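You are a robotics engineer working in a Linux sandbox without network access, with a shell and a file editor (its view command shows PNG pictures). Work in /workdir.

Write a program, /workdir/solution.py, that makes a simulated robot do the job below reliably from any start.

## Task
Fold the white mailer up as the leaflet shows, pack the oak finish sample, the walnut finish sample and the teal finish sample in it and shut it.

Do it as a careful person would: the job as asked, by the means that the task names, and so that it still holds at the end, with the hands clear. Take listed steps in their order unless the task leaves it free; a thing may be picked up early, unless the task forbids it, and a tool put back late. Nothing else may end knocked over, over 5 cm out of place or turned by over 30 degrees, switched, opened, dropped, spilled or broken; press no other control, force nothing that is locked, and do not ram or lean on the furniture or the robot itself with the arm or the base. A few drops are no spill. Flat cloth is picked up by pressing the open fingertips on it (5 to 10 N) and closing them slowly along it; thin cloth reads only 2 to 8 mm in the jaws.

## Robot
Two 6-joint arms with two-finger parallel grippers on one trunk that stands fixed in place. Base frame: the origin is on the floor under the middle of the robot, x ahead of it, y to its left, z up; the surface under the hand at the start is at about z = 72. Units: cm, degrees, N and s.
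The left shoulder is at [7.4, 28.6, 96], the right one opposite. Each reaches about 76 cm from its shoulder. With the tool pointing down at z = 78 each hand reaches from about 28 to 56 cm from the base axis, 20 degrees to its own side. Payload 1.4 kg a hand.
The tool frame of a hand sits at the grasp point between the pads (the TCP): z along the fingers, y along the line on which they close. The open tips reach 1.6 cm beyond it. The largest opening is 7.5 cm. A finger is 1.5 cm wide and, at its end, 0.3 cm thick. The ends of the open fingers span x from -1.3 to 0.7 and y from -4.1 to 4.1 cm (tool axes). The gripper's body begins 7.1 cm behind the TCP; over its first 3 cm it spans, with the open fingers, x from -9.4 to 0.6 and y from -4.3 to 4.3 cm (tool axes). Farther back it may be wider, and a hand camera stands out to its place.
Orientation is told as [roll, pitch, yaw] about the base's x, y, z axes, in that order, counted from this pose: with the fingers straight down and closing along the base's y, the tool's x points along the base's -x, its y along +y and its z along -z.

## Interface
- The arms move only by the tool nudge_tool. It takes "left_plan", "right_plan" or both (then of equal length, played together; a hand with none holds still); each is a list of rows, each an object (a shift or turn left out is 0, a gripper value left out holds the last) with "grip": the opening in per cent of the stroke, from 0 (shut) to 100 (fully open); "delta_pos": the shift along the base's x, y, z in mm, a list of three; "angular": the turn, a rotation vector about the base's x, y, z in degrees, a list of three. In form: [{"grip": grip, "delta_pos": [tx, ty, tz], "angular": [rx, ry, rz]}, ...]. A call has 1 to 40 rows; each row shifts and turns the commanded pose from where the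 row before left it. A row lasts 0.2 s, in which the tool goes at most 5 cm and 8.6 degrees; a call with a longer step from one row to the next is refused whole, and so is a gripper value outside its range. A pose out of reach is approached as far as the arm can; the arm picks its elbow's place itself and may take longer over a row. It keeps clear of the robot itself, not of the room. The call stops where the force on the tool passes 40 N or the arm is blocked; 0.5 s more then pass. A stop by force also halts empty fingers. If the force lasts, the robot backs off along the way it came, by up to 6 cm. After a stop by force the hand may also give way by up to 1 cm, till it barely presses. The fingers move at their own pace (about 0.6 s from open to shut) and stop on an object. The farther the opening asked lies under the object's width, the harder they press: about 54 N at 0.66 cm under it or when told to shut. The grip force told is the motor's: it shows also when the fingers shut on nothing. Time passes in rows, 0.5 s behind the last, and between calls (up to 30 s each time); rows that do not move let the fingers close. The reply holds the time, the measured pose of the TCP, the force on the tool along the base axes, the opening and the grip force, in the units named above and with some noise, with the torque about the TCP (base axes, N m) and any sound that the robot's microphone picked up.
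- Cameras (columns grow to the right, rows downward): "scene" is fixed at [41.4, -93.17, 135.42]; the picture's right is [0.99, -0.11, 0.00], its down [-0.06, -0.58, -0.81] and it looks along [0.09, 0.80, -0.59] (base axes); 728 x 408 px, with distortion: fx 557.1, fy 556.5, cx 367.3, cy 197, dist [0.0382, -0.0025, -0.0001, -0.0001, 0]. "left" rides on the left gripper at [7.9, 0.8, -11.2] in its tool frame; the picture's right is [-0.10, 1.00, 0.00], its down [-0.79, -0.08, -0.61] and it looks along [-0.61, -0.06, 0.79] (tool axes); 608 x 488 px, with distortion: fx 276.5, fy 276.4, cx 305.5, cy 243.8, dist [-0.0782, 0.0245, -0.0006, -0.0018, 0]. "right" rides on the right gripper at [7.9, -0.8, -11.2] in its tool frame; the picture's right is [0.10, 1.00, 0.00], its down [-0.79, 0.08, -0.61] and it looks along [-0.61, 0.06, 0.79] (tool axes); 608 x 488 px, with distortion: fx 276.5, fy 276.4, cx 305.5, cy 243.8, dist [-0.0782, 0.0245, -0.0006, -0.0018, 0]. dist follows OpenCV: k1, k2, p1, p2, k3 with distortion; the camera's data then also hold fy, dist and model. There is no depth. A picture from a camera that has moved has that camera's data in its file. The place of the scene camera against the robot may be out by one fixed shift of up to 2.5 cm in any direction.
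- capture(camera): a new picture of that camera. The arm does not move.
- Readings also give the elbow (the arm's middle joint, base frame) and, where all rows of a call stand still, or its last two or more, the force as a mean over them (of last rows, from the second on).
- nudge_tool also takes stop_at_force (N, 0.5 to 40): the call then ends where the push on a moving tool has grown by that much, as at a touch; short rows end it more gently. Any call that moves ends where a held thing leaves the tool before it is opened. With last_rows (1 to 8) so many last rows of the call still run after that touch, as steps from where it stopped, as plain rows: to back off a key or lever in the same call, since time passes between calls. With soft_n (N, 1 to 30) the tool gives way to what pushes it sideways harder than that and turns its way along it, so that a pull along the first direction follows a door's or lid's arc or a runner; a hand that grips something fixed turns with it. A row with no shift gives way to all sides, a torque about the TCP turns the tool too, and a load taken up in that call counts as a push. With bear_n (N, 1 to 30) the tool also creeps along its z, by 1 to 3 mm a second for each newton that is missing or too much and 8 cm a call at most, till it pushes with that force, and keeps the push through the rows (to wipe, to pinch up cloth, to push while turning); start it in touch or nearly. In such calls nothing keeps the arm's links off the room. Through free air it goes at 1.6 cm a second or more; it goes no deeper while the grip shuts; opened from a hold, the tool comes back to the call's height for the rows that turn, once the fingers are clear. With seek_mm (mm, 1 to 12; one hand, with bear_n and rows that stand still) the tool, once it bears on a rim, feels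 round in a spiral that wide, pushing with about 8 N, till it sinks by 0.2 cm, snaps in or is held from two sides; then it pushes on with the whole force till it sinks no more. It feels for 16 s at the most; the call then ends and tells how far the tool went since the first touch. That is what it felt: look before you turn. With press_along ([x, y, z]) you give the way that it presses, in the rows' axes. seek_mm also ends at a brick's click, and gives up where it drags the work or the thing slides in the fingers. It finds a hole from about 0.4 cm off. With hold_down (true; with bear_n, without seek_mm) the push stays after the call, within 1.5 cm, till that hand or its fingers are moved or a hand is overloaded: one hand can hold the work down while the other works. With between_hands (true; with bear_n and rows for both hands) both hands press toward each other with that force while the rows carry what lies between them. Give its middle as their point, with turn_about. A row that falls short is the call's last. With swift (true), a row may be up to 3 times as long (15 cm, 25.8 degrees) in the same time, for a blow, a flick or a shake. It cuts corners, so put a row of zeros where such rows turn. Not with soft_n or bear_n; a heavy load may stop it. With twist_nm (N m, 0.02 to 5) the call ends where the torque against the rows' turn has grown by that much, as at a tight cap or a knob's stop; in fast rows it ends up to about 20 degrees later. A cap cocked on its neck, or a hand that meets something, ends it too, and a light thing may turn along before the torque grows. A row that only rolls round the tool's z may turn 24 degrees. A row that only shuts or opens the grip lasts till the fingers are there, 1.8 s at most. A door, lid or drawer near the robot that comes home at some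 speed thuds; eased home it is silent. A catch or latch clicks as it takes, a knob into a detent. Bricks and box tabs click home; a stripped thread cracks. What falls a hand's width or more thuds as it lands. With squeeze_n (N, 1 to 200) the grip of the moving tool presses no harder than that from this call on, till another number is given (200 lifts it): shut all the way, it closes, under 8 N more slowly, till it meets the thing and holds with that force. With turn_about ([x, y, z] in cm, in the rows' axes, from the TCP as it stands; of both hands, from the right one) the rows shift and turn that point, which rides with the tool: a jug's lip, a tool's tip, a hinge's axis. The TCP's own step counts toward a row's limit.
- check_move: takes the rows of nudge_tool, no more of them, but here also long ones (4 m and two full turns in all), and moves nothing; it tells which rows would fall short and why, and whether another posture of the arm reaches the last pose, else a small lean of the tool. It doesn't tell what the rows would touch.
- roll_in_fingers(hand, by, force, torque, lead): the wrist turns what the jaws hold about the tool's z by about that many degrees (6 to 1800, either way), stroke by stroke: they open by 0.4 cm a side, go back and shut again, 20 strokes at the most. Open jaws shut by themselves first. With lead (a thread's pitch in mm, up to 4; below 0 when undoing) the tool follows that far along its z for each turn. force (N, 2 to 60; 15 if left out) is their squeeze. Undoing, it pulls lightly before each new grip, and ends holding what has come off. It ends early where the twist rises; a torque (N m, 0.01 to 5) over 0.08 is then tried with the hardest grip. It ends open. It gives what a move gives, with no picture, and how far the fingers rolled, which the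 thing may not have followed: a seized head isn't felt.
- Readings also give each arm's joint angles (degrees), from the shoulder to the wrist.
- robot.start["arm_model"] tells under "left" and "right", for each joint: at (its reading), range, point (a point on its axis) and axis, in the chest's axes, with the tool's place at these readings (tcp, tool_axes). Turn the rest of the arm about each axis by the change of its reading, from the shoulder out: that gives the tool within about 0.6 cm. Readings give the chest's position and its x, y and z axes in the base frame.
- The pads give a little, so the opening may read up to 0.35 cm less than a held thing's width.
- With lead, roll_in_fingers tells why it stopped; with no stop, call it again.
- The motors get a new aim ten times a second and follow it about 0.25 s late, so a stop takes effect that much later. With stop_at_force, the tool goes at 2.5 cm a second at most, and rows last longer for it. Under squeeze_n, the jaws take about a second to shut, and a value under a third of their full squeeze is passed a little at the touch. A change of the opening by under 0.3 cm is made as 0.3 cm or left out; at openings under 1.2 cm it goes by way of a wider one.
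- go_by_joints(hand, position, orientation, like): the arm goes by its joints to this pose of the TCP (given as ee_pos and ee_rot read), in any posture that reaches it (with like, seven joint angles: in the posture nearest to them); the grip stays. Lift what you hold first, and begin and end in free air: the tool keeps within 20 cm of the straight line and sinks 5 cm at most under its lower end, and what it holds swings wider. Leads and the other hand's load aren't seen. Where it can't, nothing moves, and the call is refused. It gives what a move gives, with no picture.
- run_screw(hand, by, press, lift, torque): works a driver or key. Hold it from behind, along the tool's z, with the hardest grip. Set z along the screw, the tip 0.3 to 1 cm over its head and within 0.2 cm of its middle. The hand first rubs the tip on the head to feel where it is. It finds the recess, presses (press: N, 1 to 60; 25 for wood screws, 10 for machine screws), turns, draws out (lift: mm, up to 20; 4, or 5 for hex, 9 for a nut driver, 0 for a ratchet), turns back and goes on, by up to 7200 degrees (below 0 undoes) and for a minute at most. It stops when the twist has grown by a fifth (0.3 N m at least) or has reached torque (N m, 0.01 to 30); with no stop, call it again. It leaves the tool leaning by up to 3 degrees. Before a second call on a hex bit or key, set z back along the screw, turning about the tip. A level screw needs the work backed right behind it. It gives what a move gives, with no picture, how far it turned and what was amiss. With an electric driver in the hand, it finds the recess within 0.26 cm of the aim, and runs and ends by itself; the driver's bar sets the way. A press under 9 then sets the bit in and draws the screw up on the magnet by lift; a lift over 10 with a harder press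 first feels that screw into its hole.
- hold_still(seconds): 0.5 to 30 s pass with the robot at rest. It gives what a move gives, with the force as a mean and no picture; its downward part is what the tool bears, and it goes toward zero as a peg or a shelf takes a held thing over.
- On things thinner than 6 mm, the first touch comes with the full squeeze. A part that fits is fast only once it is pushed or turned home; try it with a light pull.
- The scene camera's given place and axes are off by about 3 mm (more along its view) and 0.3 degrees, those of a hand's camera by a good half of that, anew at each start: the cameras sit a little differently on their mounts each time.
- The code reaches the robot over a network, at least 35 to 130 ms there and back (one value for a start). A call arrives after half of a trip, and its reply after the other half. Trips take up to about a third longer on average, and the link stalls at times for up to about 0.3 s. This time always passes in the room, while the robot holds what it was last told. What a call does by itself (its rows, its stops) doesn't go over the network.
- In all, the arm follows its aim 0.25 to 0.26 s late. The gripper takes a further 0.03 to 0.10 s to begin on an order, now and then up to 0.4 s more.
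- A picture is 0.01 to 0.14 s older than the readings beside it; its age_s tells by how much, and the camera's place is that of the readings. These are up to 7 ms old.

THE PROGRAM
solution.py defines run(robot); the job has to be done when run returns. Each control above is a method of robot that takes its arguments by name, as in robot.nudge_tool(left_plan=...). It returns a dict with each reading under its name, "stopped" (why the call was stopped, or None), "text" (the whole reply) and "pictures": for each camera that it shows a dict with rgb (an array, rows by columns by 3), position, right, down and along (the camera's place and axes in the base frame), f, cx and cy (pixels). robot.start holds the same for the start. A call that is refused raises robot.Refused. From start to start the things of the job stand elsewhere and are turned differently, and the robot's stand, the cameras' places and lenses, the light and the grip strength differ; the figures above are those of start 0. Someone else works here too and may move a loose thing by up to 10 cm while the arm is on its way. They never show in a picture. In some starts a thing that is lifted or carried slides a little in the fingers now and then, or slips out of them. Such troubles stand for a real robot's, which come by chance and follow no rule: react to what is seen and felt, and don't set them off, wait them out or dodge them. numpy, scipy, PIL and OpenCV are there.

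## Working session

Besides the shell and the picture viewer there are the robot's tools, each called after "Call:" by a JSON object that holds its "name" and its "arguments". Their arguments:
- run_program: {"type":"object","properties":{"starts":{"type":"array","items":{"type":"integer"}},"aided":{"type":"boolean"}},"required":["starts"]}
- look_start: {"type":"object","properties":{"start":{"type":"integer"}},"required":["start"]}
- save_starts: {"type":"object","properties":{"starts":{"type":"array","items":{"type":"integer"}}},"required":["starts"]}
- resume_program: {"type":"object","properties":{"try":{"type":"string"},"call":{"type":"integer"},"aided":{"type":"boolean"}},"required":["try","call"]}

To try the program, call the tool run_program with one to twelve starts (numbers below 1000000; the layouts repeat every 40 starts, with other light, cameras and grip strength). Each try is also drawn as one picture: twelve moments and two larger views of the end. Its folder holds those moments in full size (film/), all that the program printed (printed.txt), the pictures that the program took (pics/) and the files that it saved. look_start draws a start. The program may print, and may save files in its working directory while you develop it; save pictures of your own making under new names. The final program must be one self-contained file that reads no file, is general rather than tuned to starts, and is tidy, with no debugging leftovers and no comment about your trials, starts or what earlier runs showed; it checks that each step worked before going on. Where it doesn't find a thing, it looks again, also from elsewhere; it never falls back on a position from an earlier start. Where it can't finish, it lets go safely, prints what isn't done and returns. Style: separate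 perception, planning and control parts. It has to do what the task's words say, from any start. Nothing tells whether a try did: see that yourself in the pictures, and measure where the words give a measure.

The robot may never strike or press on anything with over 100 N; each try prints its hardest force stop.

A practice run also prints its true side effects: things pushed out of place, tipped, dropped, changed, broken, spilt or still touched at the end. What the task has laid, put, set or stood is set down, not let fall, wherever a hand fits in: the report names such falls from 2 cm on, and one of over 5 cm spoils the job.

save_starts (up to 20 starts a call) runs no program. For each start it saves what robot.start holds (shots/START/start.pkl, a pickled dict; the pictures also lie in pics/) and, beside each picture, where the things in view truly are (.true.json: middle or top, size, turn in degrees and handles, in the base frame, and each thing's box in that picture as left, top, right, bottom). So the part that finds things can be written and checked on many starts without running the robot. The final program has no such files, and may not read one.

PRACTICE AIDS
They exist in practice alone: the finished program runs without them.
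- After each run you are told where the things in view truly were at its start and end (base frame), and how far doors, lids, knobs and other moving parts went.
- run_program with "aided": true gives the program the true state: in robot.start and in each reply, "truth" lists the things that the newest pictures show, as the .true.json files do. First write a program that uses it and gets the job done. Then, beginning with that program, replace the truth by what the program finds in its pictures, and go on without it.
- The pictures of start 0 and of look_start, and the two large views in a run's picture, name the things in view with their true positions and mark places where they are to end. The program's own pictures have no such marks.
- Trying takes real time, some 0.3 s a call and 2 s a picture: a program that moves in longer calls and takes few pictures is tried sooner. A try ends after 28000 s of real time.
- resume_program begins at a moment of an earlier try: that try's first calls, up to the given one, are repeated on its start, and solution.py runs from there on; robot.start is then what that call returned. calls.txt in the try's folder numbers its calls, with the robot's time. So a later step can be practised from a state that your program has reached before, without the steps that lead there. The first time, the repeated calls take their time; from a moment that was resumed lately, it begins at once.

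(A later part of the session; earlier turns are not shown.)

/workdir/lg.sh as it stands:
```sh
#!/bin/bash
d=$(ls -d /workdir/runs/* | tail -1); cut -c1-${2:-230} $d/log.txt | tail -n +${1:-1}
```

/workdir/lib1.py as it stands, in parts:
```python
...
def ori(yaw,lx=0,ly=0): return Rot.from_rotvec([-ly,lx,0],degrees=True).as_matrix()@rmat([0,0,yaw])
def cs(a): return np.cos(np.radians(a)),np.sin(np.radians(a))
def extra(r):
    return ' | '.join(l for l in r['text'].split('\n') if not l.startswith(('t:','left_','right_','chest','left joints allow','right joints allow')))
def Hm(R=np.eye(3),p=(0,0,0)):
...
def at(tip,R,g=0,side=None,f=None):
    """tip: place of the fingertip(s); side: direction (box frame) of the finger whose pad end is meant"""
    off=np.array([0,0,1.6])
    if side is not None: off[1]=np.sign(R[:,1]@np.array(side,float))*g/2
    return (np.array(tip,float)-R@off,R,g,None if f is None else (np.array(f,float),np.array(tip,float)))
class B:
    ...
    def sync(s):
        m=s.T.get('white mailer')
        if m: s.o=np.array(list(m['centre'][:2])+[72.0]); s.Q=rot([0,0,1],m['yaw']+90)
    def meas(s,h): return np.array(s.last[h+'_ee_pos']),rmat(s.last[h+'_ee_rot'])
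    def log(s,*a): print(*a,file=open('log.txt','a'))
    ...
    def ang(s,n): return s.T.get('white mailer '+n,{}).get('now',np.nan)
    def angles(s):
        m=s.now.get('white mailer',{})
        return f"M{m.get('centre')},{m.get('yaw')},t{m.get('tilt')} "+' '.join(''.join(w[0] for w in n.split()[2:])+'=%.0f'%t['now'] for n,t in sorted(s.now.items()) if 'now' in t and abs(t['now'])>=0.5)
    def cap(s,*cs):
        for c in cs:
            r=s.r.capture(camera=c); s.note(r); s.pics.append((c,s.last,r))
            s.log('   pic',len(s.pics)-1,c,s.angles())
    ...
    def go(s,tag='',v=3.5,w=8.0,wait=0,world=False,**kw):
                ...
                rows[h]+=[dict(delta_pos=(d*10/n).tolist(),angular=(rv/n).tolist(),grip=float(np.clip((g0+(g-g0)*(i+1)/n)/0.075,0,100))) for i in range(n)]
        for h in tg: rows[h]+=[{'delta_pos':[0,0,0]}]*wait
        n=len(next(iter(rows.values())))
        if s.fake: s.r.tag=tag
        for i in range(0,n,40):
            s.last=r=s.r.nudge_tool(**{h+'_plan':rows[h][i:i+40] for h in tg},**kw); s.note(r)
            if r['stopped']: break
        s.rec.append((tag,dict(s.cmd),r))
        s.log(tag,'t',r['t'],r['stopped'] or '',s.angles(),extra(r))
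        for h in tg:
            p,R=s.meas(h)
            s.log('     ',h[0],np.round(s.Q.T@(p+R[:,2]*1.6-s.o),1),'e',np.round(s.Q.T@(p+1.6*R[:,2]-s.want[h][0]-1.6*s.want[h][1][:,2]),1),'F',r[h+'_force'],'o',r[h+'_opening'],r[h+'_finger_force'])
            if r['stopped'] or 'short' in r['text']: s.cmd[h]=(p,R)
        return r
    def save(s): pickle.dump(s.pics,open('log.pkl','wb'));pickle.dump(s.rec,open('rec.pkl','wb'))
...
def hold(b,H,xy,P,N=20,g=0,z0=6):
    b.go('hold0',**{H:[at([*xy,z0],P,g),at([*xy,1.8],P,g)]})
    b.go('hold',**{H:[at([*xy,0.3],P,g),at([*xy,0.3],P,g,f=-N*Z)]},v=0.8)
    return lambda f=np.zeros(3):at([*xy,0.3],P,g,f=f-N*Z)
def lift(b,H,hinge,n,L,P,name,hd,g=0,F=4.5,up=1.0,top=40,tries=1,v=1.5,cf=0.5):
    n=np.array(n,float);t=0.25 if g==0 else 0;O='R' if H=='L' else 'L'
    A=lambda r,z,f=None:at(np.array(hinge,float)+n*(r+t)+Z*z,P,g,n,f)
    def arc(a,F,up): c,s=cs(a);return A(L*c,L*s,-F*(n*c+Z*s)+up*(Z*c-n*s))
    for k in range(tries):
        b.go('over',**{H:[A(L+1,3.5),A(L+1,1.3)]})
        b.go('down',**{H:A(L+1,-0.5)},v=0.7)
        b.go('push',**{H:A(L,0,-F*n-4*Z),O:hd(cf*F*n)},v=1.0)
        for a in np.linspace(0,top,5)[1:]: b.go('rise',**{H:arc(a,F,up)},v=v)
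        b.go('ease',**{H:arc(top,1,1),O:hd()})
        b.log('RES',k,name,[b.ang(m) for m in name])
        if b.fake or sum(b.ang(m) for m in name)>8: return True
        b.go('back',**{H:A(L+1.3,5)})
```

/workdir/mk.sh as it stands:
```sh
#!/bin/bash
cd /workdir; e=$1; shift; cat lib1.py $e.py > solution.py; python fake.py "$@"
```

Call:
{"name": "run_program", "arguments": {"starts": [21], "aided": true}}

```text
start 21: the program ran to its end; ended at 65 s after 52 calls; force stops 0; side effects: sample mailer is still touched; picture: runs/019_start21/film.png
truly, at the start (base frame, cm): white mailer middle [40.7, 5.3, 72.1], turned -67.0 degrees; oak finish sample middle [36.9, -24.5, 74.2], turned -94.0 degrees; white mailer inside top [41.0, 5.5, 72.3], turned -67.0 degrees; walnut finish sample middle [45.8, -25.0, 74.2], turned -94.0 degrees; teal finish sample middle [54.8, -25.6, 74.2], turned -94.0 degrees; white mailer front wall middle [32.5, 1.8, 72.1], turned to 0.0 degrees (shut 90.0, open 0.0); white mailer left front ear middle [27.9, 12.9, 72.1], turned to -0.0 degrees (shut 90.0, open 0.0); sample board middle [45.8, -25.0, 72.7], turned -94.0 degrees; white mailer right front ear middle [37.3, -9.2, 72.1], turned to -0.0 degrees (shut 90.0, open 0.0); white mailer left outer wall middle [35.5, 17.3, 72.1], turned to -0.0 degrees (shut 90.0, open 0.0); white mailer right inner wall middle [48.6, -13.3, 72.1], turned to 0.0 degrees (shut 90.0, open 0.0); white mailer left wall top middle [34.1, 20.6, 72.1], turned to 0.0 degrees (shut 90.0, open 0.0); white mailer right wall top middle [47.2, -10.0, 72.1], turned to 0.0 degrees (shut 90.0, open 0.0); white mailer right outer wall middle [45.8, -6.7, 72.1], turned to -0.0 degrees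 (shut 90.0, open 0.0); white mailer left inner wall middle [32.7, 23.9, 72.1], turned to 0.0 degrees (shut 90.0, open 0.0); white mailer back wall middle [48.9, 8.8, 72.1], turned to -0.0 degrees (shut 90.0, open 0.0)
truly, at the end (base frame, cm): white mailer middle [42.9, 5.5, 72.1], turned -65.0 degrees; oak finish sample middle [36.9, -24.5, 74.2], turned -94.0 degrees; white mailer inside top [43.3, 5.7, 72.3], turned -65.0 degrees; walnut finish sample middle [45.8, -25.0, 74.2], turned -94.0 degrees; teal finish sample middle [54.8, -25.6, 74.2], turned -94.0 degrees; white mailer back wall middle [51.0, 9.2, 72.2], turned to 0.0 degrees (shut 90.0, open 0.0); white mailer front wall middle [34.8, 1.9, 72.2], turned to 0.0 degrees (shut 90.0, open 0.0); white mailer right front ear middle [39.9, -9.0, 72.2], turned to 0.0 degrees (shut 90.0, open 0.0); white mailer left back ear middle [45.9, 20.1, 72.2], turned to 0.1 degrees (shut 90.0, open 0.0); white mailer left outer wall middle [37.5, 17.5, 72.2], turned to 0.0 degrees (shut 90.0, open 0.0); white mailer lid middle [59.0, 12.9, 72.2], turned to -0.0 degrees (shut 90.0, open 0.0); white mailer right outer wall middle [48.3, -6.4, 72.2], turned to 0.1 degrees (shut 90.0, open 0.0); white mailer left wall top middle [36.0, 20.7, 72.2], turned to -0.0 degrees (shut 90.0, open 0.0); white mailer left lid wing middle [54.4, 23.0, 72.2], turned to 0.0 degrees (shut 90.0, open 0.0); white mailer right back ear middle [55.8, -1.7, 72.2], turned to 0.0 degrees (shut 90.0, open 0.0); white mailer right wall top middle [49.8, -9.6, 72.2], turned to -0.1 degrees (shut 90.0, open 0.0)
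truly, parts that move: white mailer front wall turns from 90 (shut) to 0 (open) degrees: 0 at the start, 0 to 12.2 on the way, 0 at the end; white mailer left front ear turns from 90 (shut) to 0 (open) degrees: -0 at the start, -0 to -0 on the way, 0 at the end; white mailer right front ear turns from 90 (shut) to 0 (open) degrees: -0 at the start, -0 to -0 on the way, 0 at the end; white mailer left outer wall turns from 90 (shut) to 0 (open) degrees: -0 at the start, -0 to 0.6 on the way, 0 at the end; white mailer right inner wall turns from 90 (shut) to 0 (open) degrees: 0 at the start, 0 to 0 on the way, 0 at the end; white mailer left wall top turns from 90 (shut) to 0 (open) degrees: 0 at the start, -0.1 to 0 on the way, -0 at the end; white mailer right wall top turns from 90 (shut) to 0 (open) degrees: 0 at the start, -0.1 to 0 on the way, -0.1 at the end; white mailer right outer wall turns from 90 (shut) to 0 (open) degrees: -0 at the start, -0 to 0.6 on the way, 0.1 at the end
```

```bash
cd /workdir; ./lg.sh 9 | sed 's/M\[.*\],-/-/' | grep -v pic | paste -sd' ' | sed 's/  */ /g; s/ \([a-zA-Z0-9]* t [0-9]\)/\n\1/g'
```

```text
over t 10.1 -67.0,t0 r [-11.8 -2.4 1.6] e [-0.2 0.1 0.1] F [-0.6, -0.5, 0.2] o 3.02 0.1
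down t 11.3 -67.0,t0 r [-11.6 -2.3 0.4] e [-0. 0.2 0.8] F [-0.9, -0.7, 3.6] o 3.02 0.1
push t 13.6 -67.0,t0 l [3.6 3.2 0.6] e [-0.4 0.2 0.3] F [3.9, 2.5, 27.1] o 0.0 44.9 r [-10. -2.4 0.7] e [0.6 0.1 0.5] F [-7.8, -1.5, 3.6] o 3.1 3.4
rise t 14.7 -67.0,t0 fw=5 r [-10. -2.4 1.3] e [0.6 0.1 0. ] F [-7.3, -2.5, -2.6] o 3.1 4.2
rise t 15.5 -67.0,t0 fw=10 r [-9.9 -2.4 1.9] e [ 0.3 0.1 -0.5] F [-6.1, -3.2, -1.4] o 3.1 3.0
rise t 16.3 -67.0,t1 bw=1 fw=11 r [-9.9 -2.4 2.3] e [-0.1 0.1 -1.1] F [-6.6, -1.6, -1.5] o 3.1 3.9
rise t 17.2 -67.0,t3 bw=3 fw=12 low=1 row=1 r [-9.7 -2.5 3. ] e [-0.6 0. -1.4] F [-6.6, -1.8, -2.4] o 3.1 3.6
ease t 18.3 -67.0,t0 low=0 row=0 l [3.9 3. 0.6] e [-0.1 0. 0.3] F [-0.8, 0.7, 26.2] o 0.0 45.4 r [-8.5 -2. 4.2] e [ 0.6 0.5 -0.1] F [1.0, 2.4, -0.5] o 3.02 0.2 RES 0 ['front wall'] [0.2]
back t 19.4 -67.0,t0 low=0 row=0 r [-12. -2.6 4.8] e [-0. -0.1 -0.4] F [0.1, 1.5, 0.8] o 3.02 0.1
over t 20.4 -67.0,t0 low=0 row=0 r [-11.5 -2.5 1.7] e [0.1 0. 0.2] F [-0.9, 0.1, 1.0] o 3.02 0.1
down t 21.6 -67.0,t0 low=0 row=0 r [-11.5 -2.3 0.5] e [0.1 0.2 0.8] F [-1.9, -2.3, 5.4] o 3.02 0.1
push t 24.5 -67.0,t0 low=0 row=0 l [3.6 3.2 0.6] e [-0.4 0.2 0.3] F [4.5, 2.4, 26.7] o 0.0 45.5 r [-9.9 -2.4 0.7] e [0.8 0.1 0.5] F [-10.7, -4.7, 2.0] o 3.11 5.2
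rise t 26.0 stopped in row 2 (right hand): the arm was blocked (hand on something outside); the commanded pose is now the measured one -65.0,t0 fw=1 stops so far: 1 | stopped in row 2 (right hand): the arm was b r [-10.8 -2.8 1. ] e [-0.2 -0.3 -0.3] F [-0.2, 0.8, -0.1] o 3.02 0.0
rise t 28.1 -65.0,t0 fw=1 stops so far: 1 r [-0.4 -0.9 6.3] e [9.8 1.6 3.9] F [0.0, -0.3, 0.0] o 3.02 0.1
rise t 28.9 -65.0,t0 fw=1 stops so far: 1 r [-0.9 -1.1 6.3] e [8.9 1.4 2.9] F [-1.5, -0.6, 0.7] o 3.02 0.0
rise t 29.7 -65.0,t0 fw=1 stops so far: 1 r [-1.1 -1.2 6.6] e [8. 1.3 2.2] F [-0.2, 0.4, 1.3] o 3.02 0.0
ease t 30.8 -66.0,t0 fw=1 stops so far: 1 l [7. 2.5 0.8] e [ 3. -0.5 0.5] F [-0.9, 0.5, 0.8] o 0.0 45.1 r [-6.7 -2.7 4.9] e [ 2.4 -0.2 0.5] F [-0.3, -0.3, 0.7] o 3.02 0.1 RES 0 ['front wall'] [0.6]
back t 31.8 -66.0,t0 fw=1 stops so far: 1 r [-10.5 -2.8 5.4] e [ 1.5 -0.3 0.2] F [1.1, 1.5, -0.4] o 3.02 0.0
over t 32.8 -66.0,t0 fw=1 stops so far: 1 r [-11.8 -2.4 2. ] e [1.6 0.1 0.7] F [0.3, 0.3, 0.2] o 0.0 41.8
down t 34.1 -66.0,t0 fw=1 stops so far: 1 r [-11.7 -2.6 0.5] e [ 1.6 -0.1 1. ] F [-0.6, 0.1, 5.5] o 0.0 42.1
push t 36.8 -65.0,t0 fw=1 stops so far: 1 l [4.3 3.1 1. ] e [0.3 0.1 0.7] F [-2.2, 1.7, 0.4] o 0.0 45.6 r [-3. -0.6 3.9] e [9.4 1.9 3.9] F [-1.2, -0.8, 0.7] o 0.0 41.6
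rise t 37.9 -65.0,t0 fw=1 stops so far: 1 r [-2.3 -0.5 5.6] e [10. 2. 4.5] F [-0.7, -1.3, -0.7] o 0.0 42.1
rise t 38.7 -65.0,t0 fw=1 stops so far: 1 r [-2.6 -0.7 6. ] e [9.4 1.8 3.7] F [0.9, 1.4, -1.0] o 0.0 41.5
rise t 39.7 -65.0,t0 fw=1 stops so far: 1 r [-3.1 -1.1 6.1] e [8.4 1.4 2.8] F [-0.9, 0.0, -0.8] o 0.0 41.6
rise t 40.6 -65.0,t0 fw=1 stops so far: 1 r [-3.5 -1.1 6.1] e [7.4 1.4 1.9] F [-1.3, -2.1, 0.0] o 0.0 41.4
ease t 41.9 -66.0,t0 fw=1 stops so far: 1 l [7.1 2.7 0.8] e [ 3.1 -0.3 0.5] F [1.9, -1.0, 1.4] o 0.0 45.1 r [-8.3 -2.3 4.6] e [2.5 0.2 0.5] F [0.6, 0.7, 0.0] o 0.0 41.9 RES 0 ['front wall'] [0.6]
back t 42.9 -66.0,t0 fw=1 stops so far: 1 r [-12. -2.5 5. ] e [ 1.6 -0. 0. ] F [0.0, 1.1, 0.9] o 0.0 42.1
out t 44.5 -66.0,t0 fw=1 stops so far: 1 r [-11.9 -3. 1.2] e [ 1.6 -0. 0.5] F [-0.3, -0.2, 0.6] o 0.0 42.0
in t 46.0 -66.0,t0 stops so far: 1 r [-8.6 -3. 2.8] e [ 1.4 -0. 0.3] F [0.3, 0.9, 0.3] o 0.0 42.5
f90 t 47.8 -66.0,t0 stops so far: 1 r [-4.3 -2.9 5. ] e [1.4 0.1 0.5] F [-1.8, 0.1, 1.5] o 0.0 41.9
rel t 48.9 -66.0,t0 stops so far: 1 r [-9.6 -2.8 3.2] e [1.4 0.2 0.2] F [1.6, 0.5, 0.2] o 0.0 42.9
f110 t 50.7 -66.0,t0 stops so far: 1 r [-1.6 -4. 5.6] e [ 2.5 -0. 1. ] F [-1.0, -1.1, -0.6] o 0.0 42.4
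rel t 51.9 -66.0,t0 stops so far: 1 r [-7.9 -4.1 3.1] e [ 1.1 -0.1 0.1] F [1.4, -0.5, -0.1] o 0.0 41.9
f130 t 53.8 -66.0,t0 stops so far: 1 r [-0.8 -4.3 4.5] e [ 2. -0.3 0.7] F [-0.2, -0.7, 0.0] o 0.0 41.6
rel t 54.9 -66.0,t0 stops so far: 1 r [-7.7 -4.3 3.3] e [ 1.3 -0.3 0.3] F [1.8, 2.1, -0.6] o 0.0 41.8
f150 t 56.8 -66.0,t0 stops so far: 1 r [-0.5 -4.1 2.9] e [ 1.3 -0.1 0.2] F [-1.7, -1.1, 1.6] o 0.0 41.8
rel t 58.1 -66.0,t0 stops so far: 1 r [-7.6 -4. 3.1] e [ 1.4 -0. 0.1] F [1.5, 0.9, -1.3] o 0.0 42.2
f165 t 60.2 -66.0,t0 stops so far: 1 r [-0.3 -4.3 1.5] e [ 1. -0.3 -0.1] F [-1.1, -0.8, 0.7] o 0.0 42.2
rel t 61.6 -66.0,t0 stops so far: 1 r [-7.4 -4.3 3.1] e [ 1.6 -0.3 0.1] F [1.8, 0.8, -1.7] o 0.0 41.6
f180 t 63.6 -65.0,t0 stops so far: 1 r [-0.6 -3.9 1.3] e [0.5 0.1 0.9] F [-4.2, -3.9, 9.0] o 0.0 41.9
rel t 65.0 -65.0,t0 stops so far: 1 r [-7.8 -4.1 3.3] e [ 1.2 -0.1 0.3] F [0.8, 1.1, -1.3] o 0.0 42.5
```

```bash
cd /workdir
python - <<'E'
s=open('lib1.py').read()
s=s.replace("            if r['stopped'] or 'short' in r['text']: s.cmd[h]=(p,R)\n","            if 'short' in r['text']: s.cmd[h]=(p,R)\n        if r['stopped']: s.cmd={h:s.meas(h) for h in s.cmd}\n")
s=s.replace("s.log(tag,'t',r['t'],r['stopped'] or '',s.angles(),extra(r))","s.log(tag,'t',r['t'],s.angles(),extra(r))")
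s=s.replace("'chest',","'chest','stops so far',")
s=s.replace("""f"M{m.get('centre')},{m.get('yaw')},t{m.get('tilt')} "+""","""(f"M{np.round(s.Q.T@(np.array(m['centre'])-s.o),1)} {m['yaw']:.0f} t{m['tilt']} " if m else '')+""")
s=s.replace("def lift(b,H,hinge,n,L,P,name,hd,g=0,F=4.5,up=1.0,top=40,tries=1,v=1.5,cf=0.5):","def lift(b,H,hinge,n,L,P,name,hd,g=0,F=4.5,up=1.0,top=40,tries=1,v=1.5,cf=0.3,k_=3):")
s=s.replace("for a in np.linspace(0,top,5)[1:]: b.go('rise',**{H:arc(a,F,up)},v=v)","for a in np.linspace(0,top,3*k_+1)[1:].reshape(-1,3): b.go('rise',**{H:[arc(x,F,up) for x in a]},v=v)")
s=s.replace("b.go('ease',**{H:arc(top,1,1),O:hd()})","b.go('ease',**{H:arc(top,-3,1),O:hd()},v=1.5)")
open('lib1.py','w').write(s)
E
cat > lg.sh <<'E'
#!/bin/bash
d=$(ls -d /workdir/runs/* | tail -1); tail -n +${1:-1} $d/log.txt | awk '/^      [lr] /{printf " |%s",$0;next}{printf "\n%s",$0}' | sed 's/  */ /g; s/\[ /[/g; s/, / /g; s/ o 0.0 [0-9.]*//g' | cut -c1-${2:-260}; echo
E
cat > e4.py <<'E'
def main(b):
    b.go('park',R=at([-14,-16,12],ori(70,0,-15)),L=at([8,5,12],ori(-20,10,10)))
    HL=ori(-30,20,15)
    hd=hold(b,'L',(8.5,2),HL,18)
    b.cap('scene');b.sync()
    lift(b,'R',[5.65,-2.5,0],[-1,0,0],17.78,ori(90,-7,-10),['back wall'],hd,3,5.5,up=1,top=45,tries=2)
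    b.cap('scene')
    P=ori(90,-30,-20)
    b.go('out',R=[at([-14,-3,13],ori(90,-10,-10)),at([-14.5,-3,3],P),at([-13.5,-3,1.2],P)])
    b.go('in',R=[at([-9.5,-3,1.5],P),at([-9.5,-3,2.5],P)],v=1.5)
    b.go('rel',L=[at([8.5,2,0.3],HL),at([8,3,4],HL),at([1.8,5,4],HL)],v=1.5)
    b.go('hold',L=[at([1.8,5,0.3],HL),at([1.8,5,0.3],HL,f=-24*Z)],v=0.8)
    b.cap('right');b.sync()
    P=ori(90,-20,-25)
    b.go('f90',R=[at([-8,-3,4.2],ori(90,-30,-20)),at([-5.65,-4,4.5],P)],v=1.5)
    b.go('rel',R=at([-11,-3,3],P))
    for a in (110,130,150,165,180):
        c,s=cs(a)
        b.go('f%d'%a,R=[at([-5.65,-4,4],P),at([-5.65-4.5*c,-4,0.4+4.5*s],P,f=[3*s,0,3*c])],v=1.5)
        b.cap('right')
        b.go('rel',R=[at([-5.65,-4,4],P),at([-9,-4,3],P)])
    b.cap('right','scene')
E
./mk.sh e4 21 | head -20
```

```text
time 41
```

Call:
{"name": "run_program", "arguments": {"starts": [21], "aided": true}}

```text
start 21: the program ran to its end; ended at 58 s after 45 calls; force stops 1, the hardest at 40 N; side effects: sample mailer is still touched; picture: runs/020_start21/film.png
truly, at the start (base frame, cm): white mailer middle [40.7, 5.3, 72.1], turned -67.0 degrees; oak finish sample middle [36.9, -24.5, 74.2], turned -94.0 degrees; white mailer inside top [41.0, 5.5, 72.3], turned -67.0 degrees; walnut finish sample middle [45.8, -25.0, 74.2], turned -94.0 degrees; teal finish sample middle [54.8, -25.6, 74.2], turned -94.0 degrees; white mailer front wall middle [32.5, 1.8, 72.1], turned to 0.0 degrees (shut 90.0, open 0.0); white mailer left front ear middle [27.9, 12.9, 72.1], turned to -0.0 degrees (shut 90.0, open 0.0); sample board middle [45.8, -25.0, 72.7], turned -94.0 degrees; white mailer right front ear middle [37.3, -9.2, 72.1], turned to -0.0 degrees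 (shut 90.0, open 0.0); white mailer left outer wall middle [35.5, 17.3, 72.1], turned to -0.0 degrees (shut 90.0, open 0.0); white mailer right inner wall middle [48.6, -13.3, 72.1], turned to 0.0 degrees (shut 90.0, open 0.0); white mailer left wall top middle [34.1, 20.6, 72.1], turned to 0.0 degrees (shut 90.0, open 0.0); white mailer right wall top middle [47.2, -10.0, 72.1], turned to 0.0 degrees (shut 90.0, open 0.0); white mailer right outer wall middle [45.8, -6.7, 72.1], turned to -0.0 degrees (shut 90.0, open 0.0); white mailer left inner wall middle [32.7, 23.9, 72.1], turned to 0.0 degrees (shut 90.0, open 0.0); white mailer back wall middle [48.9, 8.8, 72.1], turned to -0.0 degrees (shut 90.0, open 0.0)
truly, at the end (base frame, cm): white mailer middle [41.2, 5.5, 72.1], turned -67.0 degrees; oak finish sample middle [36.9, -24.5, 74.2], turned -94.0 degrees; white mailer inside top [41.5, 5.6, 72.3], turned -67.0 degrees; walnut finish sample middle [45.8, -25.0, 74.2], turned -94.0 degrees; teal finish sample middle [54.8, -25.6, 74.2], turned -94.0 degrees; white mailer front wall middle [33.0, 1.9, 72.2], turned to 0.1 degrees (shut 90.0, open 0.0); white mailer right front ear middle [37.9, -9.0, 72.2], turned to 0.0 degrees (shut 90.0, open 0.0); white mailer back wall middle [49.4, 9.0, 72.1], turned to 0.0 degrees (shut 90.0, open 0.0); white mailer left outer wall middle [36.0, 17.5, 72.2], turned to 0.0 degrees (shut 90.0, open 0.0); white mailer left back ear middle [44.4, 20.0, 72.2], turned to 0.0 degrees (shut 90.0, open 0.0); white mailer left wall top middle [34.5, 20.8, 72.2], turned to -0.0 degrees (shut 90.0, open 0.0); white mailer right outer wall middle [46.4, -6.5, 72.2], turned to 0.0 degrees (shut 90.0, open 0.0); white mailer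 left front ear middle [28.4, 13.0, 72.2], turned to 0.0 degrees (shut 90.0, open 0.0); white mailer right wall top middle [47.8, -9.8, 72.2], turned to -0.0 degrees (shut 90.0, open 0.0); white mailer left inner wall middle [33.1, 24.0, 72.2], turned to -0.0 degrees (shut 90.0, open 0.0); white mailer lid middle [57.4, 12.5, 72.1], turned to -0.0 degrees (shut 90.0, open 0.0)
truly, parts that move: white mailer front wall turns from 90 (shut) to 0 (open) degrees: 0 at the start, -0.1 to 0.1 on the way, 0.1 at the end; white mailer left front ear turns from 90 (shut) to 0 (open) degrees: -0 at the start, -0 to -0 on the way, 0 at the end; white mailer right front ear turns from 90 (shut) to 0 (open) degrees: -0 at the start, -0 to -0 on the way, 0 at the end; white mailer left outer wall turns from 90 (shut) to 0 (open) degrees: -0 at the start, -0 to -0 on the way, 0 at the end; white mailer right inner wall turns from 90 (shut) to 0 (open) degrees: 0 at the start, 0 to 0 on the way, -0 at the end; white mailer left wall top turns from 90 (shut) to 0 (open) degrees: 0 at the start, 0 to 0 on the way, -0 at the end; white mailer right wall top turns from 90 (shut) to 0 (open) degrees: 0 at the start, 0 to 0 on the way, -0 at the end; white mailer right outer wall turns from 90 (shut) to 0 (open) degrees: -0 at the start, -0 to -0 on the way, 0 at the end
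```

```bash
cd /workdir; ./lg.sh 4 200 | grep -v pic
```

```text
hold0 t 4.4 M[0. 0. 0.1] -67 t0 | l [8.6 1.7 2.5] e [0.1 -0.3 0.7] F [1.5 0.4 0.0]
hold t 7.3 M[0. 0. 0.2] -67 t0 | l [8.3 2.2 0.5] e [-0.2 0.2 0.2] F [-2.4 -0.6 19.3]
over t 9.2 M[0. 0. 0.2] -67 t0 | r [-11.6 -2.3 1.6] e [0. 0.2 0.1] F [0.1 0.3 0.8] o 3.02 0.0
down t 10.5 M[0. 0. 0.2] -67 t0 | r [-11.7 -2.3 0.6] e [-0. 0.2 0.9] F [-1.3 -1.6 6.7] o 3.02 0.1
push t 12.1 M[0. 0. 0.2] -67 t0 | l [8.1 2. 0.6] e [-0.4 0. 0.3] F [-0.4 1.1 19.2] | r [-10.2 -2.6 0.7] e [0.5 -0.1 0.5] F [-4.9 -2.9 4.6] o 3.08 1.9
rise t 13.6 M[0. 0. 0.2] -67 t0 | r [-6.4 -1.7 6.2] e [3.6 0.8 1.4] F [0.7 2.2 -0.6] o 3.02 0.0
rise t 14.8 M[0. 0. 0.2] -67 t0 | r [-5. -2.1 9.9] e [3.2 0.4 0.9] F [-0.2 -0.6 1.1] o 3.02 0.1
rise t 16.0 M[0. 0. 0.2] -67 t0 | r [-3. -2.5 13. ] e [2.4 0. 0.3] F [-1.6 -2.0 -1.1] o 3.02 0.1
ease t 17.1 M[0. 0. 0.2] -67 t0 | l [8.2 2.1 0.6] e [-0.3 0.1 0.3] F [-0.4 1.4 18.9] | r [-6.1 -2.7 13.1] e [-0.7 -0.2 0.3] F [0.2 -0.3 -0.1] o 3.02 0.1
RES 0 ['back wall'] [-0.0]
back t 18.3 M[0. 0. 0.2] -67 t0 | r [-12.3 -2.6 4.9] e [-0.3 -0. -0.2] F [0.6 0.4 -0.9] o 3.02 0.0
over t 19.4 M[0. 0. 0.2] -67 t0 | r [-11.8 -2.4 1.4] e [-0.1 0.1 -0.1] F [-1.4 -1.0 0.6] o 3.02 0.1
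down t 20.6 M[0. 0. 0.2] -67 t0 | r [-11.8 -2.5 0.6] e [-0.1 0.1 0.9] F [-1.8 -1.4 5.8] o 3.02 0.1
push t 22.4 M[0. 0. 0.2] -67 t0 | l [8.2 2. 0.6] e [-0.3 0. 0.3] F [0.9 0.5 18.4] | r [-10.1 -2.7 0.7] e [0.5 -0.1 0.6] F [-3.6 -1.7 5.4] o 3.06 1.7
rise t 23.9 M[0. 0. 0.2] -67 t0 | r [-6.2 -1.9 5.9] e [3.8 0.6 1.2] F [-0.2 0.5 -0.5] o 3.02 0.0
rise t 25.1 M[0. 0. 0.2] -67 t0 | r [-5.1 -2.2 9.7] e [3.1 0.3 0.7] F [-0.3 -1.6 0.1] o 3.02 0.0
rise t 26.6 M[0. 0. 0.2] -67 t0 | r [-2.9 -2.2 13.2] e [2.5 0.3 0.4] F [1.9 1.4 -0.1] o 3.02 0.2
ease t 27.6 M[0. 0. 0.2] -67 t0 | l [8.3 2.2 0.6] e [-0.2 0.2 0.3] F [-0.6 -0.4 20.4] | r [-5.9 -2.6 13. ] e [-0.5 -0.1 0.2] F [-1.1 -1.5 -0.5] o 3.02 0.1
RES 1 ['back wall'] [-0.0]
back t 28.8 M[0. 0. 0.2] -67 t0 | r [-11.8 -2.5 5.2] e [0.1 -0. 0. ] F [0.1 0.1 -0.3] o 3.02 0.1
out t 31.0 M[0. 0. 0.2] -67 t0 | r [-13.3 -2.8 1.4] e [0.2 0.2 0.2] F [-0.1 -0.6 1.4]
in t 32.2 M[0.1 -0. 0.2] -67 t0 stopped in row 4 (right hand): the force on the tool passed its limit at 40 N (the readings are from after the stop); the commanded pose is now the measured one | r [-1
rel t 34.7 M[0.5 -0. 0.2] -67 t0 | l [2.6 5.1 3.3] e [0.8 0.1 -0.7] F [2.2 -0.3 -1.0]
hold t 38.3 M[0.5 -0. 0.1] -67 t0 | l [2.7 5.2 0.4] e [0.9 0.2 0.1] F [-1.7 0.3 27.5]
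f90 t 40.3 M[0. 0. 0.1] -67 t0 | r [-5.7 -3.9 4.6] e [-0. 0.1 0.1] F [-1.3 -0.4 0.4]
rel t 41.3 M[0. 0. 0.1] -67 t0 | r [-10.8 -3.1 2.7] e [0.2 -0.1 -0.3] F [0.7 -0.1 0.7]
f110 t 43.4 M[0. 0. 0.1] -67 t0 | r [-2.3 -4. 5.7] e [1.8 -0. 1.1] F [0.6 0.1 -0.6]
rel t 44.5 M[0. 0. 0.1] -67 t0 | r [-8.7 -4. 2.8] e [0.3 0. -0.2] F [0.5 0.6 -0.2]
f130 t 46.4 M[0. 0. 0.1] -67 t0 | r [-1.8 -4.2 4.2] e [1. -0.2 0.3] F [-1.8 -1.4 -0.3]
rel t 47.7 M[0. 0. 0.1] -67 t0 | r [-8.9 -4.3 3. ] e [0.1 -0.3 -0. ] F [1.2 0.3 -1.2]
f150 t 49.6 M[0. 0. 0.1] -67 t0 | r [-1.7 -4.6 2.3] e [0.1 -0.6 -0.4] F [-0.6 -0.7 0.3]
rel t 51.1 M[0. 0. 0.1] -67 t0 | r [-9.1 -4.3 2.8] e [-0.1 -0.3 -0.2] F [0.8 0.1 0.9]
f165 t 53.1 M[0. 0. 0.1] -67 t0 | r [-2.2 -4.2 1.3] e [-0.8 -0.2 -0.3] F [-2.7 -1.0 4.3] o 0.02 0.6
rel t 54.5 M[0. 0. 0.1] -67 t0 | r [-8.9 -4. 2.6] e [0.1 -0. -0.4] F [1.4 0.4 -1.1]
f180 t 56.5 M[0. 0. 0.1] -67 t0 | r [-3.5 -4.2 1. ] e [-2.4 -0.2 0.6] F [-6.4 -5.6 17.2] o 0.05 2.5
rel t 57.9 M[0. 0. 0.1] -67 t0 | r [-8.6 -4. 2.4] e [0.4 -0. -0.6] F [1.3 0.7 -0.9]
```

```bash
cd /workdir; cat > e5.py <<'E'
def trial(b,name,hinge,n,L,P,g,F,dn,h,v,lab):
    n=np.array(n,float);t=0.25 if g==0 else 0
    A=lambda r,z,f=None:at(np.array(hinge,float)+n*(r+t)+Z*z,P,g,n,f)
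    def st(tip):
        p,R=b.meas('right');q,Q=b.want['right'];off=Q.T@(b.o+b.Q@tip-q);m=b.Q.T@(p+R@off-b.o)-hinge
        return '(r%.2f z%.2f h%.2f)'%(m@n-t-L,m[2],L*cs(b.ang(name)+b.ang('front wall')*.36)[1])
    b.go('down',R=[A(L+1,2.0),A(L+1,-0.5)],v=0.8);o=[st(np.array(hinge)+n*(L+1+t)-0.5*Z)]
    b.go('push',R=A(L,0,-F*n-dn*Z),v=1.0);o.append(st(np.array(hinge)+n*(L+t)))
    b.go('rise',R=A(L,h,-F*n+Z),v=v);o.append(st(np.array(hinge)+n*(L+t)+h*Z))
    b.go('back',R=[A(L,0.8,-F*n/2),A(L+1,1.2),A(L+1,2)])
    b.log('RES',lab,*o,b.ang(name))
def main(b):
    b.go('park',R=at([-14,-16,12],ori(70,0,-15)),L=at([8,5,12],ori(-20,10,10)))
    hd=hold(b,'L',(8.5,2),ori(-30,20,15),22)
    b.cap('scene')
    for ly in (0,-10,10):
        for g,lx in [(7.5,-15),(7.5,-25),(0,0),(0,-7),(0,7),(0,-14),(7.5,-8)]:
            b.sync();P=ori(90,lx,ly)
            b.go('over',R=at([-13.2,-3,3],P,g,[-1,0,0]))
            trial(b,'back wall',np.array([5.65,-3,0]),[-1,0,0],17.78,P,g,5.5,4,2.4,1.5,(g,lx,ly))
E
./mk.sh e5 21 | head -20
```

```text
time 134
```

Call:
{"name": "run_program", "arguments": {"starts": [21], "aided": true}}

```text
start 21: the program ran to its end; ended at 158 s after 109 calls; force stops 0; side effects: sample mailer back is still touched; picture: runs/021_start21/film.png
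truly, at the start (base frame, cm): white mailer middle [40.7, 5.3, 72.1], turned -67.0 degrees; oak finish sample middle [36.9, -24.5, 74.2], turned -94.0 degrees; white mailer inside top [41.0, 5.5, 72.3], turned -67.0 degrees; walnut finish sample middle [45.8, -25.0, 74.2], turned -94.0 degrees; teal finish sample middle [54.8, -25.6, 74.2], turned -94.0 degrees; white mailer front wall middle [32.5, 1.8, 72.1], turned to 0.0 degrees (shut 90.0, open 0.0); white mailer left front ear middle [27.9, 12.9, 72.1], turned to -0.0 degrees (shut 90.0, open 0.0); sample board middle [45.8, -25.0, 72.7], turned -94.0 degrees; white mailer right front ear middle [37.3, -9.2, 72.1], turned to -0.0 degrees (shut 90.0, open 0.0); white mailer left outer wall middle [35.5, 17.3, 72.1], turned to -0.0 degrees (shut 90.0, open 0.0); white mailer right inner wall middle [48.6, -13.3, 72.1], turned to 0.0 degrees (shut 90.0, open 0.0); white mailer left wall top middle [34.1, 20.6, 72.1], turned to 0.0 degrees (shut 90.0, open 0.0); white mailer right wall top middle [47.2, -10.0, 72.1], turned to 0.0 degrees (shut 90.0, open 0.0); white mailer right outer wall middle [45.8, -6.7, 72.1], turned to -0.0 degrees (shut 90.0, open 0.0); white mailer left inner wall middle [32.7, 23.9, 72.1], turned to 0.0 degrees (shut 90.0, open 0.0); white mailer back wall middle [48.9, 8.8, 72.1], turned to -0.0 degrees (shut 90.0, open 0.0)
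truly, at the end (base frame, cm): white mailer middle [41.0, 5.3, 72.2], turned -66.0 degrees; oak finish sample middle [36.9, -24.5, 74.2], turned -94.0 degrees; white mailer inside top [41.4, 5.5, 72.3], turned -66.0 degrees; walnut finish sample middle [45.8, -25.0, 74.2], turned -94.0 degrees; teal finish sample middle [54.8, -25.6, 74.2], turned -94.0 degrees; white mailer back wall middle [49.1, 8.9, 72.1], turned to 0.0 degrees (shut 90.0, open 0.0); white mailer front wall middle [32.9, 1.7, 72.2], turned to 0.9 degrees (shut 90.0, open 0.0); white mailer right front ear middle [37.9, -9.2, 72.2], turned to -0.0 degrees (shut 90.0, open 0.0); white mailer lid middle [57.1, 12.5, 72.1], turned to 0.0 degrees (shut 90.0, open 0.0); white mailer left back ear middle [44.1, 19.8, 72.2], turned to 0.1 degrees (shut 90.0, open 0.0); white mailer left lid wing middle [52.6, 22.6, 72.2], turned to 0.1 degrees (shut 90.0, open 0.0); white mailer right outer wall middle [46.3, -6.6, 72.2], turned to 0.5 degrees (shut 90.0, open 0.0); white mailer left outer wall middle [35.7, 17.3, 72.2], turned to 0.5 degrees (shut 90.0, open 0.0); white mailer right back ear middle [53.9, -2.1, 72.2], turned to 0.0 degrees (shut 90.0, open 0.0); white mailer right lid wing middle [61.6, 2.4, 72.2], turned to 0.1 degrees (shut 90.0, open 0.0); white mailer right wall top middle [47.8, -9.9, 72.2], turned to -0.0 degrees (shut 90.0, open 0.0)
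truly, parts that move: white mailer front wall turns from 90 (shut) to 0 (open) degrees: 0 at the start, -0.1 to 3.3 on the way, 0.9 at the end; white mailer left front ear turns from 90 (shut) to 0 (open) degrees: -0 at the start, -0 to -0 on the way, -0 at the end; white mailer right front ear turns from 90 (shut) to 0 (open) degrees: -0 at the start, -0 to -0 on the way, -0 at the end; white mailer left outer wall turns from 90 (shut) to 0 (open) degrees: -0 at the start, -0 to 1.3 on the way, 0.5 at the end; white mailer right inner wall turns from 90 (shut) to 0 (open) degrees: 0 at the start, 0 to 0 on the way, 0 at the end; white mailer left wall top turns from 90 (shut) to 0 (open) degrees: 0 at the start, 0 to 0 on the way, -0 at the end; white mailer right wall top turns from 90 (shut) to 0 (open) degrees: 0 at the start, 0 to 0 on the way, -0 at the end; white mailer right outer wall turns from 90 (shut) to 0 (open) degrees: -0 at the start, -0 to 1.3 on the way, 0.5 at the end
```

```bash
cd /workdir; ./lg.sh 4 200 | grep "RES\|stopped"
```

```text
RES (7.5 -15 0) (r0.95 z0.38 h-0.00) (r-0.39 z0.46 h0.00) (r-0.59 z2.31 h1.77) -0.0
RES (7.5 -25 0) (r0.96 z0.57 h0.13) (r-0.36 z0.67 h0.02) (r-0.54 z2.77 h1.96) 0.0
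RES (0 0 0) (r0.92 z0.17 h0.13) (r-0.40 z0.24 h0.13) (r-0.67 z2.60 h2.40) 0.0
RES (0 -7 0) (r0.93 z0.28 h0.09) (r-0.47 z0.41 h0.08) (r-0.67 z2.53 h2.12) -0.0
RES (0 7 0) (r0.85 z0.08 h0.11) (r-0.32 z0.13 h0.11) (r-0.53 z2.39 h2.29) 0.0
RES (0 -14 0) (r0.83 z0.46 h0.10) (r-0.40 z0.51 h0.00) (r-0.62 z2.79 h2.13) 0.0
RES (7.5 -8 0) (r0.87 z0.20 h0.10) (r-0.46 z0.31 h0.10) (r-0.63 z2.50 h2.20) -0.0
RES (7.5 -15 -10) (r0.96 z0.50 h0.12) (r-0.54 z0.61 h0.00) (r-0.73 z2.66 h1.96) -0.0
RES (7.5 -25 -10) (r0.95 z0.77 h0.12) (r0.68 z0.76 h0.12) (r-3.70 z4.46 h0.03) -0.0
RES (0 0 -10) (r0.80 z0.31 h0.03) (r-0.43 z0.37 h0.03) (r-0.70 z2.73 h2.28) -0.0
RES (0 -7 -10) (r0.89 z0.50 h0.10) (r-0.48 z0.53 h0.09) (r-4.19 z4.46 h0.09) -0.0
RES (0 7 -10) (r0.72 z0.22 h0.09) (r-0.49 z0.27 h0.00) (r-0.74 z2.87 h2.50) 0.0
RES (0 -14 -10) (r0.80 z0.63 h0.09) (r-0.50 z0.74 h0.09) (r-3.95 z4.76 h0.09) -0.0
RES (7.5 -8 -10) (r0.79 z0.36 h0.09) (r-0.54 z0.42 h0.06) (r-4.36 z4.11 h0.06) 0.0
RES (7.5 -15 10) (r0.94 z0.42 h0.06) (r-0.32 z0.48 h0.06) (r-0.54 z2.88 h2.34) -0.0
RES (7.5 -25 10) (r0.94 z0.64 h0.11) (r-0.25 z0.71 h0.06) (r-0.48 z2.84 h2.06) -0.0
RES (0 0 10) (r0.82 z0.24 h0.12) (r-0.34 z0.31 h0.10) (r-0.63 z2.80 h2.51) 0.0
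RES (0 -7 10) (r1.04 z0.36 h0.09) (r-0.37 z0.41 h0.09) (r-0.62 z2.98 h2.56) -0.0
RES (0 7 10) (r0.94 z0.17 h0.10) (r-0.25 z0.17 h0.09) (r-0.51 z2.84 h2.66) 0.0
RES (0 -14 10) (r0.92 z0.48 h0.08) (r-0.29 z0.58 h0.08) (r-0.49 z3.07 h2.47) 0.0
RES (7.5 -8 10) (r1.05 z0.29 h0.09) (r-0.38 z0.35 h0.09) (r-0.58 z2.88 h2.55) 0.0
```

```bash
cd /workdir
sed -i "s/17.78,ori(90,-7,-10),\['back wall'\],hd,3,5.5/17.78,ori(90,2,5),['back wall'],hd,0,5.5/; s/hd=hold(b,'L',(8.5,2),HL,18)/hd=hold(b,'L',(8.5,2),HL,20)/; s/HL=ori(-30,20,15)/HL=ori(-10,20,20)/" e4.py
python - <<'E'
s=open('/workdir/e4.py').read()
s=s.replace("    lift(b,'R'","    if not lift(b,'R'").replace("tries=2)","tries=2): return")
open('/workdir/e4.py','w').write(s)
E
./mk.sh e4 21
```

```text
time 41
```

Call:
{"name": "run_program", "arguments": {"starts": [21], "aided": true}}

```text
start 21: the program ran to its end; ended at 29 s after 20 calls; force stops 0; side effects: sample mailer back is still touched; picture: runs/022_start21/film.png
truly, at the start (base frame, cm): white mailer middle [40.7, 5.3, 72.1], turned -67.0 degrees; oak finish sample middle [36.9, -24.5, 74.2], turned -94.0 degrees; white mailer inside top [41.0, 5.5, 72.3], turned -67.0 degrees; walnut finish sample middle [45.8, -25.0, 74.2], turned -94.0 degrees; teal finish sample middle [54.8, -25.6, 74.2], turned -94.0 degrees; white mailer front wall middle [32.5, 1.8, 72.1], turned to 0.0 degrees (shut 90.0, open 0.0); white mailer left front ear middle [27.9, 12.9, 72.1], turned to -0.0 degrees (shut 90.0, open 0.0); sample board middle [45.8, -25.0, 72.7], turned -94.0 degrees; white mailer right front ear middle [37.3, -9.2, 72.1], turned to -0.0 degrees (shut 90.0, open 0.0); white mailer left outer wall middle [35.5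, 17.3, 72.1], turned to -0.0 degrees (shut 90.0, open 0.0); white mailer right inner wall middle [48.6, -13.3, 72.1], turned to 0.0 degrees (shut 90.0, open 0.0); white mailer left wall top middle [34.1, 20.6, 72.1], turned to 0.0 degrees (shut 90.0, open 0.0); white mailer right wall top middle [47.2, -10.0, 72.1], turned to 0.0 degrees (shut 90.0, open 0.0); white mailer right outer wall middle [45.8, -6.7, 72.1], turned to -0.0 degrees (shut 90.0, open 0.0); white mailer left inner wall middle [32.7, 23.9, 72.1], turned to 0.0 degrees (shut 90.0, open 0.0); white mailer back wall middle [48.9, 8.8, 72.1], turned to -0.0 degrees (shut 90.0, open 0.0)
truly, at the end (base frame, cm): white mailer middle [41.4, 5.3, 72.2], turned -65.0 degrees; oak finish sample middle [36.9, -24.5, 74.2], turned -94.0 degrees; white mailer inside top [41.8, 5.5, 72.3], turned -65.0 degrees; walnut finish sample middle [45.8, -25.0, 74.2], turned -94.0 degrees; teal finish sample middle [54.8, -25.6, 74.2], turned -94.0 degrees; white mailer back wall middle [49.5, 9.0, 72.1], turned to -0.0 degrees (shut 90.0, open 0.0); white mailer front wall middle [33.4, 1.6, 72.2], turned to 0.7 degrees (shut 90.0, open 0.0); white mailer left back ear middle [44.3, 19.9, 72.2], turned to 0.0 degrees (shut 90.0, open 0.0); white mailer lid middle [57.4, 12.7, 72.2], turned to 0.1 degrees (shut 90.0, open 0.0); white mailer right front ear middle [38.5, -9.3, 72.2], turned to -0.1 degrees (shut 90.0, open 0.0); white mailer left outer wall middle [35.9, 17.2, 72.2], turned to 0.1 degrees (shut 90.0, open 0.0); white mailer left lid wing middle [52.8, 22.8, 72.2], turned to 0.1 degrees (shut 90.0, open 0.0); white mailer right back ear middle [54.4, -1.9, 72.2], turned to 0.0 degrees (shut 90.0,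 open 0.0); white mailer left wall top middle [34.4, 20.4, 72.2], turned to -0.0 degrees (shut 90.0, open 0.0); white mailer right lid wing middle [62.1, 2.6, 72.2], turned to 0.0 degrees (shut 90.0, open 0.0); white mailer left front ear middle [28.4, 12.5, 72.2], turned to -0.1 degrees (shut 90.0, open 0.0)
truly, parts that move: white mailer front wall turns from 90 (shut) to 0 (open) degrees: 0 at the start, 0 to 0.7 on the way, 0.7 at the end; white mailer left front ear turns from 90 (shut) to 0 (open) degrees: -0 at the start, -0.1 to -0 on the way, -0.1 at the end; white mailer right front ear turns from 90 (shut) to 0 (open) degrees: -0 at the start, -0.1 to -0 on the way, -0.1 at the end; white mailer left outer wall turns from 90 (shut) to 0 (open) degrees: -0 at the start, -0 to 0.1 on the way, 0.1 at the end; white mailer right inner wall turns from 90 (shut) to 0 (open) degrees: 0 at the start, 0 to 0 on the way, 0 at the end; white mailer left wall top turns from 90 (shut) to 0 (open) degrees: 0 at the start, 0 to 0 on the way, -0 at the end; white mailer right wall top turns from 90 (shut) to 0 (open) degrees: 0 at the start, 0 to 0 on the way, 0 at the end; white mailer right outer wall turns from 90 (shut) to 0 (open) degrees: -0 at the start, -0 to 0.1 on the way, 0 at the end
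```

```bash
cd /workdir; ./lg.sh 4 200 | grep -v pic
```

```text
hold0 t 4.6 M[0. 0. 0.1] -67 t0 | l [8.4 2. 1.8] e [-0.1 0. 0. ] F [-0.4 0.7 0.2]
hold t 7.9 M[0. 0. 0.2] -67 t0 | l [8.5 2.1 0.5] e [0. 0.1 0.2] F [-1.5 -0.3 21.1]
over t 9.8 M[0. 0. 0.2] -67 t0 | r [-13.4 -2.6 1.4] e [0. -0.1 0.1] F [-0.3 -0.2 1.2]
down t 11.1 M[0. 0. 0.2] -67 t0 | r [-13.3 -2.4 0.1] e [0.1 0.1 0.6] F [0.0 -0.4 4.2]
push t 12.8 M[0. 0. 0.2] -67 t0 | l [8.4 2.1 0.5] e [-0.1 0.1 0.2] F [0.0 0.5 20.8] | r [-12. -2.6 0.2] e [0.3 -0.1 0.2] F [-4.6 -2.3 2.2]
rise t 14.2 M[0. 0. 0.2] -67 t0 | r [-10.4 -2.4 4.5] e [1.4 0.1 -0.1] F [0.1 0.1 -1.0]
rise t 15.4 M[0. 0. 0.2] -67 t0 | r [-6.9 -1.7 9.1] e [3.1 0.8 0.2] F [-0.5 -0.6 0.0]
rise t 16.5 M[0. 0. 0.2] -67 t0 right hand out of reach approached as far as the arm can: row 2 (row 2: the arm would meet the other arm; short by 1.3 cm and 1.0 degrees) | r [-6.2 -1.8 10.1] e [0.9 0
ease t 17.3 M[0. 0. 0.2] -67 t0 right hand out of reach approached as far as the arm can: row 1 (row 1: the arm would meet the other arm; short by 0.8 cm and 2.0 degrees) | l [8.5 2.1 0.5] e [0. 0.1 0
RES 0 ['back wall'] [0.0]
back t 18.6 M[0. 0. 0.2] -67 t0 | r [-13.4 -2.8 4.9] e [0.2 -0.3 -0.1] F [0.1 1.6 -0.6]
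over t 19.6 M[0. 0. 0.2] -67 t0 | r [-13.2 -2.7 1.5] e [0.2 -0.2 0.2] F [0.2 0.1 0.3]
down t 20.8 M[0. 0. 0.2] -67 t0 | r [-13.2 -2.5 0.2] e [0.2 -0. 0.7] F [-0.6 -1.7 3.7]
push t 23.0 M[0. 0. 0.2] -67 t0 stopped in row 8 (left hand): the arm was blocked (hand on something outside); the commanded pose is now the measured one | l [7.3 2.2 1. ] e [-1.2 0.2 0.7] F [2.5 0.5 
rise t 24.8 M[0.6 -0.3 0.2] -65 t0 fw=1 | r [-8.2 -1.8 5.2] e [3.6 0.7 0.6] F [-0.7 -0.9 -0.3]
rise t 26.1 M[0.6 -0.3 0.2] -65 t0 fw=1 | r [-6.6 -2. 9. ] e [3.4 0.5 0.1] F [0.0 0.1 -0.7]
rise t 27.3 M[0.6 -0.3 0.1] -65 t0 fw=1 right hand out of reach approached as far as the arm can: row 3 (row 3: the arm would meet the other arm; short by 1.2 cm and 1.0 degrees) | r [-5. -2. 11.2] e 
ease t 28.1 M[0.6 -0.3 0.1] -65 t0 fw=1 left hand out of reach approached as far as the arm can: row 1 (row 1: the arm would meet the other arm; short by 1.1 cm and 2.0 degrees) | right hand out of re
RES 1 ['back wall'] [-0.0]
back t 29.4 M[0.6 -0.3 0.2] -65 t0 fw=1 | r [-13.7 -2.7 4.8] e [-0. -0.2 -0.2] F [1.5 0.7 0.1]
```

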